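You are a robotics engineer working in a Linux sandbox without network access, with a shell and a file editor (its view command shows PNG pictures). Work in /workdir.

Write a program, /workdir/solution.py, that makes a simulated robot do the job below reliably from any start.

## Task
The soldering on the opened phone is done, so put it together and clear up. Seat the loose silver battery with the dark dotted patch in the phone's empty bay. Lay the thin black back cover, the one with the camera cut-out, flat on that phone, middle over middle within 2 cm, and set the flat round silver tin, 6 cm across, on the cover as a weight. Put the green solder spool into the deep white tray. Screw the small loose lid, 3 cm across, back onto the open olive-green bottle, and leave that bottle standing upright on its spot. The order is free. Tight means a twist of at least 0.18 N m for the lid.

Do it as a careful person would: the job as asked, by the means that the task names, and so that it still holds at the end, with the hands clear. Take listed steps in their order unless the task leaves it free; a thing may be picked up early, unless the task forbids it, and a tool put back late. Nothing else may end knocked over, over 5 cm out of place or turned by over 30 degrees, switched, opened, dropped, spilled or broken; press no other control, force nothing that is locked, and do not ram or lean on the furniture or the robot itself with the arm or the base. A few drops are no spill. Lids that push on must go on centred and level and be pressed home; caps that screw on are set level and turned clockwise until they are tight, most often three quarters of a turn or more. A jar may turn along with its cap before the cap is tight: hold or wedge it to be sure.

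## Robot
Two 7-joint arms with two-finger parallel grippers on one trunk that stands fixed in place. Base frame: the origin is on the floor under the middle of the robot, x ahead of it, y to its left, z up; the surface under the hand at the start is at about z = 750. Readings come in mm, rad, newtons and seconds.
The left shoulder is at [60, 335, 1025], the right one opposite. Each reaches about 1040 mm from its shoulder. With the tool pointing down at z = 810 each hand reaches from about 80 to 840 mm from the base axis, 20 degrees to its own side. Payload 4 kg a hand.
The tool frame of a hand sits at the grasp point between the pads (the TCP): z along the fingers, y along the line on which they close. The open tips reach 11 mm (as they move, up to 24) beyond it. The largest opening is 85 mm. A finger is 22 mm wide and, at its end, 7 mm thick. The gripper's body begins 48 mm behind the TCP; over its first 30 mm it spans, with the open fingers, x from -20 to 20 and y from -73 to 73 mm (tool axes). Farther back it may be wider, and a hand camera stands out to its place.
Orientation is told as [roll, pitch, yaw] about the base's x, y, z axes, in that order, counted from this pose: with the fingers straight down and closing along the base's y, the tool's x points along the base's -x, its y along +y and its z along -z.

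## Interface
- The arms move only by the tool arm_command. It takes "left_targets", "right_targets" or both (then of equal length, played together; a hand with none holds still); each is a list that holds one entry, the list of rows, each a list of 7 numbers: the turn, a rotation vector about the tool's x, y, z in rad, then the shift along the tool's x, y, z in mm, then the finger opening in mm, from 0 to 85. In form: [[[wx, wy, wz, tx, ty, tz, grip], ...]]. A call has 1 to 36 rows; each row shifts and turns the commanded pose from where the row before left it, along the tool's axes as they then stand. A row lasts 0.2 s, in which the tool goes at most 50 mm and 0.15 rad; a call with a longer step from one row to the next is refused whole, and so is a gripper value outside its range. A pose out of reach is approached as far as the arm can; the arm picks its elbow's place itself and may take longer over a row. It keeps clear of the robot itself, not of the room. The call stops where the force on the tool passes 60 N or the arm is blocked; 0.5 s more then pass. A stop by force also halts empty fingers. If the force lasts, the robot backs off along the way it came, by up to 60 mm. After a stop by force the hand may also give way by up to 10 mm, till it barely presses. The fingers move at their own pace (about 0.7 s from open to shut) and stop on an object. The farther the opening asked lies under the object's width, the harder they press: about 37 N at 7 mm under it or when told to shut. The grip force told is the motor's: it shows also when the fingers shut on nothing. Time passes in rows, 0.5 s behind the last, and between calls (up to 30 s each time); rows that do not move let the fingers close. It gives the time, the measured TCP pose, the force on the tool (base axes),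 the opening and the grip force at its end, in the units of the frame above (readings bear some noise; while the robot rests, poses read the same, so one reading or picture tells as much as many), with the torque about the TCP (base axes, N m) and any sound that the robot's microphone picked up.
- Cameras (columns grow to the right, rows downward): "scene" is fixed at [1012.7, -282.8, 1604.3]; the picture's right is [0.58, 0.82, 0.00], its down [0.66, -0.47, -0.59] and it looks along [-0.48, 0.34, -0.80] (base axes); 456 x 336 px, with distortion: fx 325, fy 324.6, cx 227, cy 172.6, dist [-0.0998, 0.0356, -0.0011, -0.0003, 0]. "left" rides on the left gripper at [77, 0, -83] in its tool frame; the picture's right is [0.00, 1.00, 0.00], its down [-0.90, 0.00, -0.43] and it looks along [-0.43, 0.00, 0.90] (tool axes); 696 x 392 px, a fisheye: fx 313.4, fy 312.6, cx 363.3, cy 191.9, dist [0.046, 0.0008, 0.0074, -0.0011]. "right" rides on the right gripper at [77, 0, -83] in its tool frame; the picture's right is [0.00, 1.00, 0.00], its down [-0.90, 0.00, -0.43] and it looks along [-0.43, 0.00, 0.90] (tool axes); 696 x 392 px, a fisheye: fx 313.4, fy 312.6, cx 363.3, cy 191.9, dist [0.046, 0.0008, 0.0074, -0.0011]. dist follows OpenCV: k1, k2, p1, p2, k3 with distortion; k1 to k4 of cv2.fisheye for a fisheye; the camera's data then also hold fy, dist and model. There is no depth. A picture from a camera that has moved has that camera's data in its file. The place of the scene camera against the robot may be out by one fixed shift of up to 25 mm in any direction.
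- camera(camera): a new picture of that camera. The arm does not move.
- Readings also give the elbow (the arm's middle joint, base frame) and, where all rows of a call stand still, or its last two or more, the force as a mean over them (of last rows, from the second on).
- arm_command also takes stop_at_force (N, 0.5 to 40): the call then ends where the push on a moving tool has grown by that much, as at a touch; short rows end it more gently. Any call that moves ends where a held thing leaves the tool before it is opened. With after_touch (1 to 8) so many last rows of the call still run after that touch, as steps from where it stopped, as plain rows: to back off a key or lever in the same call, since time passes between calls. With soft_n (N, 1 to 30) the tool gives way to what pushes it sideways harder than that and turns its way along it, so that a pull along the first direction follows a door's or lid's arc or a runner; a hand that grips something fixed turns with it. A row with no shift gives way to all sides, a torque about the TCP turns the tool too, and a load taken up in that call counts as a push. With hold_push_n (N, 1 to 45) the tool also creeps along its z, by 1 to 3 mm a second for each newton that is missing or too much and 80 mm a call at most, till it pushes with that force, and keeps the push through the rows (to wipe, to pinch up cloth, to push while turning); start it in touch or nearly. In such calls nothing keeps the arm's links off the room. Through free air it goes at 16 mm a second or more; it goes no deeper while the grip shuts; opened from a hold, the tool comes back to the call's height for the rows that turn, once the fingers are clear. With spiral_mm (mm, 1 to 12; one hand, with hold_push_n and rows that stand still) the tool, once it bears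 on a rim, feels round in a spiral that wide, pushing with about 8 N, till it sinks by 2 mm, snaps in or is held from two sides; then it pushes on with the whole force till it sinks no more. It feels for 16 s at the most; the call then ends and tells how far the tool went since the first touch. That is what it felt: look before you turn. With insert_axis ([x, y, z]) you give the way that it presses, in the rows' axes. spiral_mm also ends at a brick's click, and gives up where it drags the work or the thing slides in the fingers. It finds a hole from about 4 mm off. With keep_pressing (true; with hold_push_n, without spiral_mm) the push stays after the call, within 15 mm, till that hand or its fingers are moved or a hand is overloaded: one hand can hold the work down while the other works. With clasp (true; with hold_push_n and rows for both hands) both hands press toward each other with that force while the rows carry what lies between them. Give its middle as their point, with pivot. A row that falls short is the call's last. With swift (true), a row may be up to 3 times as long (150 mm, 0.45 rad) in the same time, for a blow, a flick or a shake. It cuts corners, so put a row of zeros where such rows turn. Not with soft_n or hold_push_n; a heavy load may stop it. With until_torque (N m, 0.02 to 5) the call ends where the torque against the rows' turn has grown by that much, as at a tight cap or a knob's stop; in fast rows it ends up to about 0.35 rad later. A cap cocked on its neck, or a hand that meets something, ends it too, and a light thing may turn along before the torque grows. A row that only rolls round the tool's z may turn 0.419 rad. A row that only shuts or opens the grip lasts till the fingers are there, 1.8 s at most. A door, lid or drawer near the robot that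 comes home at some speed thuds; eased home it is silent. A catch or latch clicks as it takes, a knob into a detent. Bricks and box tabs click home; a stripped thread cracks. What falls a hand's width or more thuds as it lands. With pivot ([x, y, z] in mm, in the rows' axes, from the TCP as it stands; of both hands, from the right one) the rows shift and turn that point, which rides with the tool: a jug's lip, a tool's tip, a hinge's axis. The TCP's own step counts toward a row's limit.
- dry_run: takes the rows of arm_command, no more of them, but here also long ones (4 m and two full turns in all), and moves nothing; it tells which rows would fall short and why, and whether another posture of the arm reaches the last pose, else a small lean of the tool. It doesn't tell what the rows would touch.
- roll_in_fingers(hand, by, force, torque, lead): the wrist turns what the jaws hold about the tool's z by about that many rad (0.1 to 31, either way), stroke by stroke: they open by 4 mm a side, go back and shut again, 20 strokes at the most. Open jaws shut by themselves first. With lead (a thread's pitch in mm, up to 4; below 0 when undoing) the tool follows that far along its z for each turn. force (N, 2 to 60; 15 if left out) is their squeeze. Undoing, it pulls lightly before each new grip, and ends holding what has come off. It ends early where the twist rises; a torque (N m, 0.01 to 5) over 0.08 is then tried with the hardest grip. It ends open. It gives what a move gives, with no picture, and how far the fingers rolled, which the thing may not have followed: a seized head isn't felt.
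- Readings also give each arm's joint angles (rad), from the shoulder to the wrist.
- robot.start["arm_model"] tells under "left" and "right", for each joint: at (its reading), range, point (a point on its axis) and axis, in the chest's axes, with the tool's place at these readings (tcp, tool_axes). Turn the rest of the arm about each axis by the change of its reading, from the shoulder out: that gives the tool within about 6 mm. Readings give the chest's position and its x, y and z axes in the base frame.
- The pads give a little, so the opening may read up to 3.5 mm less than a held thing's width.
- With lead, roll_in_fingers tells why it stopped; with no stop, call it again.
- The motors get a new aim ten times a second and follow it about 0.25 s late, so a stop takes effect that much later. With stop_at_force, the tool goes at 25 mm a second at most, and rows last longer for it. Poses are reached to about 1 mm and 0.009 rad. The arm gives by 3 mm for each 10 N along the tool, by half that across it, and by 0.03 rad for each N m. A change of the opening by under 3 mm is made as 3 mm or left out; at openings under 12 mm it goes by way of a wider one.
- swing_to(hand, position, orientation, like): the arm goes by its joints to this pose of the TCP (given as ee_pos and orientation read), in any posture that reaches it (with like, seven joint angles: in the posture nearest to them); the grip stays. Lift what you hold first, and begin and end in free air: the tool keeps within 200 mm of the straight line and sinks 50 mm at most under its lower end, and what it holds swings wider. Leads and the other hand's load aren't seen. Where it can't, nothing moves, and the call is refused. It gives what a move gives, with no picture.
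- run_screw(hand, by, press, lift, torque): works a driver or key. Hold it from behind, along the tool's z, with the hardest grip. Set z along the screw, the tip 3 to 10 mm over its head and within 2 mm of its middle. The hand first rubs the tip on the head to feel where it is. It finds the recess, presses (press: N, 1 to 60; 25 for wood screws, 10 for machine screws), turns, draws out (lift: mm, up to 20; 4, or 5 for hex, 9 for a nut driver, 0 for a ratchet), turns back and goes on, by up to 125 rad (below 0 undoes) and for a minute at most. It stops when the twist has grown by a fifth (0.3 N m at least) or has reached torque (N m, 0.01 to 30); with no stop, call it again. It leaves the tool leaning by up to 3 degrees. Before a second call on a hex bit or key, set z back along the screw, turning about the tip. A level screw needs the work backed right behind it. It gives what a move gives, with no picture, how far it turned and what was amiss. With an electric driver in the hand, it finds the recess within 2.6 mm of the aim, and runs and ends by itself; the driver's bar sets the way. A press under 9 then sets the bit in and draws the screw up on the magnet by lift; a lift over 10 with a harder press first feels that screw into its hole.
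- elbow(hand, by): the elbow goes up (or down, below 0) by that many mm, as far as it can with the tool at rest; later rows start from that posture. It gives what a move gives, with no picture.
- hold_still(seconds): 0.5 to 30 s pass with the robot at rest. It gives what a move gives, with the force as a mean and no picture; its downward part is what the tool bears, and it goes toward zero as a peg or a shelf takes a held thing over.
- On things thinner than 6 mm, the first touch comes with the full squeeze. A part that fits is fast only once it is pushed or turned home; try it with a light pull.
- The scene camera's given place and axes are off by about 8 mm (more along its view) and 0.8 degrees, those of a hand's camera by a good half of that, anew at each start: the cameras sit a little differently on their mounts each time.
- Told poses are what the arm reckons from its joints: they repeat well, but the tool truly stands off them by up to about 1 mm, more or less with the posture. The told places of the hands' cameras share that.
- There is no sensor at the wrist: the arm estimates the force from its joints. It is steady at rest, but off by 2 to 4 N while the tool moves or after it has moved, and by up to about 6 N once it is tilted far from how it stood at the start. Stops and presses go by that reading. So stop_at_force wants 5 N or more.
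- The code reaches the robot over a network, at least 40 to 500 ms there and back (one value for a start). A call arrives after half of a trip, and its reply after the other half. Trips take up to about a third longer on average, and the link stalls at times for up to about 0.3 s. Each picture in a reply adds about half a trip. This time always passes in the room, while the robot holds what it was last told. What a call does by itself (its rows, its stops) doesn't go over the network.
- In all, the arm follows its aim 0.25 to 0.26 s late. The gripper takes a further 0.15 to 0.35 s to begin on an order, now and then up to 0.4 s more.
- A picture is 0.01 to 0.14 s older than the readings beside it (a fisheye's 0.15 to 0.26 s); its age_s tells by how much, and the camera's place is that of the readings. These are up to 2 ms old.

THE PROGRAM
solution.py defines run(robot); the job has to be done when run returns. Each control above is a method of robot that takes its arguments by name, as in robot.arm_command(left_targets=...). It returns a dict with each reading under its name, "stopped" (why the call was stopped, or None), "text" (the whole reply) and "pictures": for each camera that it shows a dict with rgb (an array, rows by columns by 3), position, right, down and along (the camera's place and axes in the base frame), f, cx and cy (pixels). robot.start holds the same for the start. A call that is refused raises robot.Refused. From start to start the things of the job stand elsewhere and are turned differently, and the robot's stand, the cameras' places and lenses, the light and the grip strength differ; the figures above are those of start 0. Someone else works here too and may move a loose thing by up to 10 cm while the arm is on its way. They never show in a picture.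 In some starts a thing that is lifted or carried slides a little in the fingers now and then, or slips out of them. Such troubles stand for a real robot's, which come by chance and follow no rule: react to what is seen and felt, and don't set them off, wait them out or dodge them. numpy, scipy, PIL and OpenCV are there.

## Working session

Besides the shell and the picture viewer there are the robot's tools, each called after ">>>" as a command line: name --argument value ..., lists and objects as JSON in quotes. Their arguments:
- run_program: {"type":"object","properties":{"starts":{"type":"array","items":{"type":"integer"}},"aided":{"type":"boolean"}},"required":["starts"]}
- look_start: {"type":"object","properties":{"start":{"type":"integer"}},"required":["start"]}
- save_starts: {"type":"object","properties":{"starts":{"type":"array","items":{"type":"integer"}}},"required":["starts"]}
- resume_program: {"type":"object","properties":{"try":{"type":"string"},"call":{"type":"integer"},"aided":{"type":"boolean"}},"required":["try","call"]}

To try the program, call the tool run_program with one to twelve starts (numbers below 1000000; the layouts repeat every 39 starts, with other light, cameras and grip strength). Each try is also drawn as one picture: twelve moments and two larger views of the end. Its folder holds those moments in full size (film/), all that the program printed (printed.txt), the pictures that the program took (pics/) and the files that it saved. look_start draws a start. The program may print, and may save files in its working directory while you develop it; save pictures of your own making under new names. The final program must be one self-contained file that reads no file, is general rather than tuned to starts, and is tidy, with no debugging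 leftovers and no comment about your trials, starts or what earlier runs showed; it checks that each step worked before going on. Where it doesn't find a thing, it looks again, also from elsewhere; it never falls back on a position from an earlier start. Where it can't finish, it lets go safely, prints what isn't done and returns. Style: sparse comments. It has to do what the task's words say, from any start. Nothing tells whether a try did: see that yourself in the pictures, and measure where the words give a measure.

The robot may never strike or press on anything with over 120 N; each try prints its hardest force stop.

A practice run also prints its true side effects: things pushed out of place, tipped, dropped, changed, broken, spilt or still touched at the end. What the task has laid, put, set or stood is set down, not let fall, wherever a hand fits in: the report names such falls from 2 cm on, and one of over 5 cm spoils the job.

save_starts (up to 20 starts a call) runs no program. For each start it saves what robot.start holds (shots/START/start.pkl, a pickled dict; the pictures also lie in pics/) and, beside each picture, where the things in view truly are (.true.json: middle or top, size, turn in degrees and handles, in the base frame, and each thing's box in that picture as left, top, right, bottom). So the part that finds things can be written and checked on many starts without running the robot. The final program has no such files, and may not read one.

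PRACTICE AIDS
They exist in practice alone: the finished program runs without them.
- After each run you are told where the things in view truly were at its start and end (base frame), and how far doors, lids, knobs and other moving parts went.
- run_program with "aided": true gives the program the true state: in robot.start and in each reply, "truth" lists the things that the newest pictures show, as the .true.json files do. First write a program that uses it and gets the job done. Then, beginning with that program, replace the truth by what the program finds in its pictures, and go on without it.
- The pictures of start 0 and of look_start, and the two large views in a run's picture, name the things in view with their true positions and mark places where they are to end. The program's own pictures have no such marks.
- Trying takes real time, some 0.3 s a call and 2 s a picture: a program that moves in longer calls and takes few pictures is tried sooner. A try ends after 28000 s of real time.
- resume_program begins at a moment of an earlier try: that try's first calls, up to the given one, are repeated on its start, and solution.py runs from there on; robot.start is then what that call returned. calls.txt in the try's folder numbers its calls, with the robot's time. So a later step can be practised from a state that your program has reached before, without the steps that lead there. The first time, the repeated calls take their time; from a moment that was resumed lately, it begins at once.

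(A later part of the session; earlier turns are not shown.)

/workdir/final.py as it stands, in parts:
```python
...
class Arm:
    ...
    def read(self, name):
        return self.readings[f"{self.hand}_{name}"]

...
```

```bash
cd /workdir && sed -n 940,1400p solution.py
```

```text
        self.hold = None
        self.draw_back(85)
        self.misses[shape.name].append(Miss(thing, heading, not shape.period))
        if shape.period and (blocked or missed > 1):
            self.make_room(thing, grasp.width / 2 + 19, heading)
        self.search(shape, thing.xy)
        raise Trouble(f"the fingers did not get round the {shape.name}")

    def carry(self, xy, heading):
        arm, grasp = self.left, GRASPS[self.hold.shape.name]
        level = TABLE + grasp.lift + self.hold.shape.height + self.hold.depth
        arm.go(at(arm.pos, level), step=15)
        self.check_hold()
        way = self.route(at(xy, level), heading, TABLE + grasp.lift)
        arm.go(*way, angles=(heading, self.hold.tilt), step=grasp.pace, pause=True)
        self.check_hold()

    def carry_round(self, xy, heading):
        """Carry a small load round the open case under the cover, out of which it could hardly be got back."""
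        cover = self.homes.get("cover") or self.known.get("cover")
        near, far = sorted((self.left.pos[:2], xy), key=lambda point: point[0])
        if cover and near[0] < cover.xy[0] - 60 and near[1] < cover.xy[1] + 70 < far[1]:
            self.carry((near[0], cover.xy[1] + 130), heading)
        self.carry(xy, heading)

    def look_past(self):
        """A view without the load; where that sits in the fingers is noted."""
        arm, (shape, yaw, _, depth, ahead), view = self.left, self.hold, self.snap()
        load = Find(arm.pos[:2] + ahead * unit(arm.heading), arm.heading + yaw, arm.pos[2] - depth)
        if shape.period:
            seen = locate(shape, [view], load.xy, (14, 14), load.z)
            if seen.score > 0.6 and abs(wrap(seen.yaw - load.yaw)) < 0.1:
                load, ahead = seen, (seen.xy - arm.pos[:2]) @ unit(arm.heading)
                self.hold = self.hold._replace(yaw=seen.yaw - arm.heading, ahead=ahead)
        outline = spread(shape.edges[:, :2] + 3 * unit(shape.edges[:, 2]).T, load.xy, load.yaw)
        view.hide(np.vstack([raised(outline, load.z - drop) for drop in (0, shape.height)]))
        return view

    def set_down(self, goal):
        """Lower the load till it rests, open and draw back; gives the height of the tips at the touch."""
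        arm, (shape, _, tilt, depth, ahead) = self.left, self.hold
        grasp, heading = GRASPS[shape.name], self.heading_for(goal) if shape.period else arm.heading
        xy = goal.xy - ahead * unit(heading)
        arm.go(at(xy, min(arm.pos[2], goal.z + depth + 30)), angles=(heading, tilt), step=20)
        level = arm.touch(xy, goal.z + depth, (heading, tilt))
        self.check_hold()
        sure = abs(level - depth - goal.z) < 5
        self.known[shape.name], self.hold = goal._replace(z=level - depth, score=float(sure)), None
        arm.set_grip(min(grasp.width + 8, grasp.wide))
        self.draw_back(grasp.wide)
        return level - tip_depth(grasp.width, tilt)

    def draw_back(self, gap):
        arm = self.left
        arm.go(arm.pos + 14 * UP, arm.pos - 70 * arm.axes[:, 2], step=20)
        arm.go(arm.pos, grip=gap, pause=True)

    def check_place(self, shape, half=14):
        """Where the thing is that the hand has just left; a doubtful height is measured anew."""
        left = self.known[shape.name]
        return left.score and self.confirm(shape, self.snap(), left, half) or self.search(shape, left.xy)

    def probe(self, xy, z, heading):
        """The height of the surface at `xy`, felt with the fingers nearly shut."""
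        arm, depth = self.left, tip_depth(20)
        above = at(xy, z + depth + 30)
        arm.go(at(arm.pos, max(arm.pos[2], above[2])), above, angles=(heading, 0.0), grip=20, step=20)
        return arm.touch(xy, z + depth) - depth

    def make_room(self, thing, distance, heading):
        """Draw a flat thing away from the side on which the ground is higher."""
        sides = [distance * unit(heading + turn) for turn in rad([90, -90])]
        lower = min(sides, key=lambda side: self.probe(thing.xy + side, thing.z, heading))
        self.nudge(thing, thing._replace(xy=thing.xy + 0.4 * lower))

    def nudge(self, thing, goal, rub=0):
        """Press on a flat thing and draw it to `goal`, rubbing it round by `rub` there; gives the height of its top."""
        arm, depth = self.left, tip_depth(20)
        heading = min((thing.yaw, thing.yaw + np.pi), key=lambda h: abs(wrap(h - arm.heading)))
        if apart(arm.pos, thing.xy) > 30 or arm.pos[2] > HIGH:
            self.fly(at(thing.xy, thing.z + 70), heading, 0.0, 20)
        level = self.probe(thing.xy, thing.z, heading) + depth - 4
        arm.go(at(thing.xy, level), at(goal.xy, level), angles=(heading + wrap(goal.yaw - thing.yaw),), step=2,
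               stop_at_force=40)
        if rub:
            star = [goal.xy + rub * out * unit(goal.yaw + angle) for angle in rad([0, 90, 180, 270]) for out in (1, 0)]
            arm.go(*[at(xy, level) for xy in star], step=2.1)
        top = self.probe(goal.xy, goal.z - 2, arm.heading)
        self.draw_back(85)
        return top

    def let_go(self):
        """After trouble: put the load back, free both hands and find what was lost."""
        arm, hold = self.left, self.hold
        with contextlib.suppress(Trouble):
            self.release_bottle()
        if self.holding():
            try:
                home = self.homes[hold.shape.name]
                self.carry(home.xy, self.heading_for(home))
                self.set_down(home)
                return
            except Trouble:
                if self.holding():
                    arm.touch(arm.pos, TABLE + hold.shape.height + hold.depth)
        self.hold = None
        arm.set_grip(min(85, max(arm.gap + 10, GRASPS[hold.shape.name].wide if hold else 0)))
        if arm.pos[2] < HIGH:
            self.draw_back(85)
        if hold:
            self.search(hold.shape, arm.pos[:2])

    # The steps

    def in_tray(self, spool):
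        tray = self.where(TRAY)
        return (abs(spread((spool.xy - tray.xy)[None], (0, 0), -tray.yaw)) < (80, 36)).all() and spool.z < tray.z + 6

    def stow_spool(self):
        tray = self.where(TRAY)
        if self.in_tray(self.where(SPOOL)):
            return
        goal = Find(tray.xy, 0.0, TABLE + 3 + SPOOL.height)
        self.pick(SPOOL, goal)
        for _ in range(3):
            heading = self.heading_for(goal)
            self.carry(goal.xy - 70 * unit(heading), heading)
            view = self.look_past()
            tray = self.confirm(TRAY, view, tray, 120)
            if not tray:
                self.known.pop("tray")
                raise Trouble("the tray is not where it was")
            goal, moved = goal._replace(xy=tray.xy), apart(goal.xy, tray.xy)
            if moved < 15:
                break
        self.carry(goal.xy, heading)
        self.set_down(goal)
        self.check_place(TRAY, 30)
        if not self.in_tray(self.check_place(SPOOL, 25)):
            raise Trouble("the spool does not stand in the tray")

    def inspect_phone(self):
        def pose_for(phone):
            heading = min((phone.yaw, phone.yaw + np.pi), key=lambda h: abs(wrap(h - bearing(phone.xy))))
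            return at(phone.xy, phone.z), heading, 0.0

        keep = len(self.shots) <= len(SURVEY)
        phone = self.visit(PHONE, pose_for, 85, keep)[0]
        return keep and self.confirm(PHONE, self.recalibrate()[-1], phone) or phone

    def lay(self, shape, goal):
        self.pick(shape, goal)
        heading = self.heading_for(goal)
        self.carry_round(goal.xy - self.hold.ahead * unit(heading), heading)
        self.look_past()
        return self.set_down(goal)

    def seat_battery(self):
        phone, top = self.inspect_phone(), np.inf
        bay = Find(phone.xy + BAY * unit(phone.yaw), phone.yaw, phone.z)
        if not aligned(self.where(BATTERY), bay.xy, bay.yaw, 25, 0.3):
            self.rim = np.clip(self.lay(BATTERY, bay._replace(z=phone.z + 4)), phone.z - 1, phone.z + 2)
        elif self.rim is None:
            self.rim = self.probe(phone.xy - 72 * unit(phone.yaw), phone.z, self.left.heading)
            phone = self.inspect_phone()
        for _ in range(5):
            view = self.snap()
            phone = self.confirm(PHONE, view, phone) or self.search(PHONE, phone.xy)
            bay = Find(phone.xy + BAY * unit(phone.yaw), phone.yaw, phone.z)
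            battery = self.confirm(BATTERY, view, bay, 30) or self.search(BATTERY, bay.xy)
            if not aligned(battery, bay.xy, bay.yaw, 25, 0.3):
                raise Trouble("the battery is not at the bay")
            if top < self.rim + 1 and aligned(battery, bay.xy, bay.yaw, 2, 0.04):
                return
            top = self.nudge(battery, bay, rub=4)
        raise Trouble("the battery does not sink into the bay")

    def lay_cover(self):
        phone, cover = self.known["phone"], self.where(COVER)
        goal = Find(phone.xy, phone.yaw, phone.z + COVER.height)
        if not aligned(cover, goal.xy, goal.yaw, 30, 0.5):
            self.lay(COVER, goal)
            cover = self.check_place(COVER, 30)
        for _ in range(3):
            if aligned(cover, goal.xy, goal.yaw, 8, 0.12) or not aligned(cover, goal.xy, goal.yaw, 30, 0.5):
                break
            self.nudge(cover, goal)
            cover = self.check_place(COVER, 30)
        if not aligned(cover, goal.xy, goal.yaw, 14, 0.2):
            raise Trouble("the cover is not squarely on the phone")

    def weigh_cover(self):
        self.lay_cover()
        phone, cover = self.known["phone"], self.known["cover"]
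        goal = Find(cover.xy, 0.0, cover.z + TIN.height)
        self.pick(TIN, goal)
        heading = self.heading_for(goal)
        self.carry(goal.xy - 45 * unit(heading), heading)
        cover = self.confirm(COVER, self.look_past(), cover, 30)
        if not cover or not aligned(cover, phone.xy, phone.yaw, 17, 0.25):
            self.known.pop("cover")
            raise Trouble("the cover has shifted")
        self.carry(goal.xy, heading)
        self.set_down(goal)
        if apart(self.check_place(TIN).xy, goal.xy) > 14:
            raise Trouble("the tin is not on the cover")

    def work_spot(self):
        """The plainest patch of the table that both hands reach well."""
        untidy = untidiness(self.look_round(np.array([630, 220])), 45)
        places = grid((630, 220), (170, 140), 2, TABLE).reshape(-1, 3)
        places = places[workable(places)]
        return places[np.argmin(untidy(places) + 0.0001 * np.linalg.norm(places[:, :2] - (640, 210), axis=1)), :2]

    def move_bottle(self, xy):
        goal = Find(xy, 0.0, self.bottle.top)
        self.pick(self.bottle, goal)
        self.carry(xy, self.heading_for(goal))
        self.set_down(goal)
        if apart(self.check_place(self.bottle).xy, xy) > 12:
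            raise Trouble("the bottle does not stand where it was set")

    def stand_bottle_up(self):
        """Grip a fallen bottle across its body, lift it while the hand makes a quarter turn, and set it down."""
        if FALLEN.name not in self.known:
            return
        arm, xy = self.left, self.known.pop(FALLEN.name).xy
        goal = Find(self.work_spot(), 0.0, self.bottle.top)
        fallen = locate(FALLEN, self.look_round(xy), xy, (110, 110))
        if fallen.score < 0.8 * FALLEN.enough:
            raise Trouble("the fallen bottle could not be made out")
        point, there = at(fallen.xy, fallen.z + 4), at(goal.xy, TABLE + 35)
        poses = [(fallen.yaw + np.pi * (tilt > 0), tilt, tilt - np.copysign(np.pi / 2, tilt))
                 for tilt in rad(np.arange(-55, 56, 10))]
        heading, tilt, upright = min(poses, key=lambda pose: self.strain(self.bottle, point, *pose[:2])
                                     + self.free_heading(self.bottle, there, pose[2])[0])
        self.fly(point - 70 * frame(heading, tilt)[:, 2], heading, tilt, 85)
        arm.send(arm.rows([point], 5, heading, tilt), stop_at_force=10)
        arm.set_grip(GRASPS["bottle"].shut)
        self.hold = Hold(self.bottle, 0.0, upright, there[2] - goal.z, 0.0)
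        self.check_hold()
        self.carry(goal.xy, self.heading_for(goal))
        self.set_down(goal)
        self.check_place(self.bottle)

    def beside_bottle(self, distance=105):
        """A place and heading from which the left hand faces the bottle across the right hand's way."""
        xy = self.known["bottle"].xy
        heading = bearing(xy, "right") - np.pi / 2
        return xy - distance * unit(heading), heading

    def over_bottle(self):
        """The bottle's top as seen from straight above."""
        def pose_for(top):
            xy, heading = self.beside_bottle(55)
            return at(xy, top.z - 20), heading, 0.0

        return self.visit(self.bottle, pose_for, 50)[0]

    def fetch_bottle(self):
        if not (workable(self.where(self.bottle).xy) and workable(self.over_bottle().xy)):
            self.move_bottle(self.work_spot())

    def steady_bottle(self):
        """Take hold of the bottle with the right hand, while the left one watches; gives the bottle's top."""
        left, right, top = self.left, self.right, self.known["bottle"]
        angles = bearing(top.xy, "right"), rad(72)
        axis = frame(*angles)[:, 2]
        point = at(top.xy, TABLE + 52) - 9 * axis
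        right.swing(point - 100 * axis + 130 * UP, *angles)
        right.go(point - 70 * axis, angles=angles, grip=85)
        left.go(at(left.aim, HIGH), at(self.beside_bottle(55)[0], HIGH), step=30, pause=True)
        self.close_in(right, point, angles)
        right.set_grip(30)
        top = self.confirm(self.bottle, self.snap(), top)
        if not top or not right.spans(GRASPS["bottle"].width):
            raise Trouble("the right hand did not get hold of the bottle")
        left.go(at(top.xy, left.aim[2]), angles=(angles[0] + SWEEP,))
        return top

    def release_bottle(self):
        left, right = self.left, self.right
        if right.pos[2] > HIGH + 100:
            return
        if not self.holding():
            left.set_grip(max(left.gap + 4, 50))
        try:
            left.go(at(left.pos, HIGH + 10), step=15)
            left.go(at(self.beside_bottle()[0], HIGH + 10))
        finally:
            right.set_grip(85)
            back = right.aim - 75 * right.axes[:, 2]
            right.go(back, back + 130 * UP, step=25)
            self.park_right()

    def trace_lid(self):
        """Find a lid that has rolled off by what has changed on the table since it was taken."""
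        home = self.homes["lid"]
        for xy in sorted(changed_places(self.before_lid, self.survey())[:4], key=lambda xy: apart(xy, home.xy) < 20):
            views, area = self.look_round(xy), (xy, (18, 18))
            if self.note(LID, self.best_find(LID, views, area)):
                return
            lid = self.note(ON_EDGE, locate(ON_EDGE, views, *area), 0.6)
            if lid and apart(lid.xy, self.where(self.bottle).xy) > 30:
                self.lay_lid_flat(lid, home.xy)
                return

    def lay_lid_flat(self, lid, xy):
        """Take a lid that stands on its edge by its faces, and let it tip over at `xy`."""
        arm, level = self.left, TABLE + 38
        heading = min((lid.yaw, lid.yaw + np.pi), key=lambda h: self.strain(LID, at(lid.xy, level), h, 0.0))
        self.fly(at(lid.xy, level + 70), heading, 0.0, 40)
        lid = self.confirm(ON_EDGE, self.snap(), lid)
        if not lid:
            raise Trouble("the lid could not be made out from close by")
        arm.go(at(lid.xy, level + 35), at(lid.xy, level), angles=(heading,), step=5, stop_at_force=8)
        arm.set_grip(0)
        if not arm.spans(LID.height):
            raise Trouble("the fingers did not get round the lid")
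        aslant = bearing(xy), 0.0, rad(32)
        arm.go(at(arm.pos, HIGH), step=20)
        arm.go(at(xy, HIGH), at(xy, level + 25), angles=aslant, step=25)
        arm.touch(xy, level - 2, aslant)
        arm.set_grip(30)
        arm.go(arm.pos - 60 * arm.axes[:, 2], angles=aslant, step=5)
        self.search(LID, xy)

    def turn_lid_over(self):
        """Pass the lid from hand to hand, which turns it over, and set it down where it first lay."""
        left, right, home, grasp = self.left, self.right, self.homes["lid"], GRASPS["lid"]
        self.pick(LID, home)
        across, reach = np.array([0, 1, 0]), tip_depth(grasp.width) - LID.height / 2
        giving, taking = (rad(-90), rad(90) + self.hold.tilt, rad(15)), rad([90, 90, 75])
        left.go(at(left.pos, HIGH), step=20)
        for _ in range(2):
            left.go([600, 200, 1150], angles=giving, step=20, pause=True)
        middle = left.pos - (LID.height / 2 + self.hold.depth) * across
        right.set_grip(grasp.wide)
        try:
            right.swing(middle - 100 * across, *taking, like=[0.2, 0.8, -0.1, 1.4, -1.7, 1.3, 0.85])
            self.check_hold()
            right.go(middle - reach * across, angles=taking, step=5, pause=True, stop_at_force=8)
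            right.set_grip(grasp.shut)
            if not right.spans(grasp.width):
                right.set_grip(grasp.wide)
                raise Trouble("the right hand did not get hold of the lid")
            left.set_grip(grasp.wide)
            self.hold, self.known["lid"], self.lid_misfits = None, home, False
        finally:
            left.go(left.aim + 150 * across, angles=giving, step=20)
            right.swing(at(home.xy, HIGH + 40), bearing(home.xy, "right"), 0.0)
            if right.spans(grasp.width):
                right.go(at(home.xy, home.z + 45), step=20)
                right.touch(home.xy, home.z + reach - LID.height / 2)
                right.set_grip(grasp.wide)
                right.go(at(home.xy, HIGH + 40), step=25)
            self.park_right()
            left.go(at(left.pos, HIGH + 60), angles=(0.0, 0.0), step=20)

    def start_lid(self):
        """With the right hand on the bottle, set the lid down onto the start of the thread."""
        arm, bottle, home = self.left, self.known["bottle"], self.homes.get("lid")
        self.before_lid = self.before_lid or self.survey()
        # A lid that has slipped may lie aslant: lay it on level ground first.
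        if home and apart(self.where(LID).xy, home.xy) > 12:
            self.lay(LID, home)
            self.check_place(LID)
        self.pick(LID, bottle)
        self.carry_round(*self.beside_bottle())
        mouth = self.steady_bottle()
        rim = mouth.z + LID.height + self.hold.depth
        for shift in ((0, 0), (3, 0), (-3, 0), (0, 3), (0, -3)):
            arm.go(at(mouth.xy + shift, rim + 12), step=20)
            self.check_hold()
            sunk = max(arm.touch(mouth.xy + shift, rim - 3) - 2.5, rim - 3.3)
            for feel in ({}, {"spiral_mm": 5}):
                if not feel or arm.pos[2] > sunk:
                    arm.send([STILL] * 5, hold_push_n=10, **feel)
            self.check_hold()
            if arm.pos[2] < rim - 12:
                raise Trouble("the lid has slid in the fingers")
            if arm.pos[2] < sunk or arm.send(arm.rows([arm.pos + 14 * UP], 2.0), stop_at_force=10) and self.holding():
                self.hold, self.bottle, self.turned = None, CAPPED, 0.0
                self.known["bottle"] = mouth._replace(z=mouth.z + 3.5)
                return
        self.lid_misfits = True
        raise Trouble("the lid does not find the thread")

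    def close_bottle(self):
        arm = self.left
        self.stand_bottle_up()
        if "lid" in self.homes and "lid" not in self.known:
            self.trace_lid()
        if self.lid_misfits:
            self.turn_lid_over()
        self.fetch_bottle()
        if self.bottle is BOTTLE:
            self.start_lid()
        else:
            xy, heading = self.beside_bottle()
            self.fly(at(xy, HIGH), heading, 0.0, 46)
            self.steady_bottle()
        top = self.known["bottle"]
        for _ in range(9):
            if arm.gap > 40:
                arm.go(at(top.xy, top.z + 15), angles=(bearing(top.xy, "right") + SWEEP, 0.0), grip=46, step=10)
            stopped = arm.call("roll_in_fingers", hand="left", by=2 * SWEEP, force=20, torque=0.3, lead=3) or ""
            self.turned += arm.readings["fingers rolled"]
            stuck = "torque asked for" in stopped and arm.readings["fingers rolled"] < 0.2
            if arm.gap < 25 or (stuck and self.turned < 2.5):
                break
            if stuck:
                self.release_bottle()
                return
        raise Trouble("the lid does not come tight")

    def return_bottle(self):
        self.stand_bottle_up()
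        home = self.homes.get("bottle")
        if home and apart(self.where(self.bottle).xy, home.xy) > 12:
            self.move_bottle(home.xy)

    def attempt(self, step):
        patience = 12
        while patience > 0:
            try:
                step()
                return True
            except (Trouble, self.robot.Refused) as trouble:
                print(f"{step.__name__}: {trouble}")
                patience -= 5 if isinstance(trouble, Missing) else 1
                with contextlib.suppress(Trouble, self.robot.Refused):
                    self.let_go()
        return False

    def chain(self, *steps):
        """Do steps that build on each other; gives what is left undone."""
        for index, (step, _) in enumerate(steps):
            if not self.attempt(step):
                return [aim for _, aim in steps[index:]]
        return []


def run(robot):
    job = Job(robot)
    if not job.attempt(job.prepare):
        print("Nothing is done: the table could not be surveyed.")
        return
    undone = job.chain((job.stow_spool, "spool into the tray"))
    undone += job.chain((job.seat_battery, "battery into its bay"), (job.lay_cover, "cover onto the phone"),
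                        (job.weigh_cover, "tin onto the cover"))
    undone += job.chain((job.close_bottle, "lid tight on the bottle"))
    undone += job.chain((job.return_bottle, "bottle back on its spot"))
    with contextlib.suppress(Trouble, robot.Refused):
        job.left.go(at(job.left.pos, HIGH + 30))
    print("Not done: " + "; ".join(undone) if undone else "All done.")
```

```bash
cd /workdir && cat mk.sh && python - <<'E'
import re
for n in ['a_head','b_view','c_find','d_arm','e_job']:
    p=f'src/{n}.py'; s=open(p).read()
    print(n, repr(s[:30]), repr(s[-40:]))
E
```

```text
cd /workdir/src; cat a_head.py b_view.py c_find.py d_arm.py e_job.py > ../final.py; if [ "$1" = final ]; then cp ../final.py ../solution.py; else cat ../final.py dev.py > ../solution.py; fi; python -c "compile(open('/workdir/solution.py').read(),'s','exec')"; wc -l ../final.py
a_head 'import collections\nimport cont' 'np.cos(tilt) + 11 * np.sin(abs(tilt)))\n\n'
b_view '\nclass View:\n    """A hand cam' 'quares(misses, mount, loss="cauchy").x\n\n'
c_find '\n\ndef line(start, end):\n    ""' 'd(pose) for view in views], *pose[:3]))\n'
d_arm '\nclass Arm:\n    """One arm, mo' 'raise Trouble("no firm touch was felt")\n'
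e_job "\n\n# Finger openings; the tips'" 'oin(undone) if undone else "All done.")\n'
```

```bash
cd /workdir && python - <<'E'
import re, ast, collections
p='src/b_view.py'; s=open(p).read(); open(p,'w').write(s.rstrip('\n')+'\n')
p='src/d_arm.py'; s=open(p).read(); open(p,'w').write('\n\n'+s.lstrip('\n'))
E
sh mk.sh final
python - <<'E'
import ast, re
src=open('/workdir/solution.py').read()
t=ast.parse(src)
names=set()
for n in ast.walk(t):
    if isinstance(n,(ast.FunctionDef,ast.ClassDef)): names.add(n.name)
    if isinstance(n,ast.alias): names.add(n.asname or n.name)
    if isinstance(n,ast.Name) and isinstance(n.ctx,ast.Store): names.add(n.id)
    if isinstance(n,ast.Attribute) and isinstance(n.ctx,ast.Store): names.add(n.attr)
print([n for n in sorted(names) if len(re.findall(r'\b'+n+r'\b',src))<2])
print(max(len(l) for l in src.splitlines()), '\n\n\n\n' in src, re.findall(r'open\(|pickle|truth|import os',src))
E
diff <(cat src_052/a_head.py src_052/b_view.py src_052/c_find.py src_052/d_arm.py src_052/e_job.py) solution.py; cp solution.py final_clean.py
```

```text
1395 ../final.py
[]
123 False []
180d179
< 
465a465
> 
```

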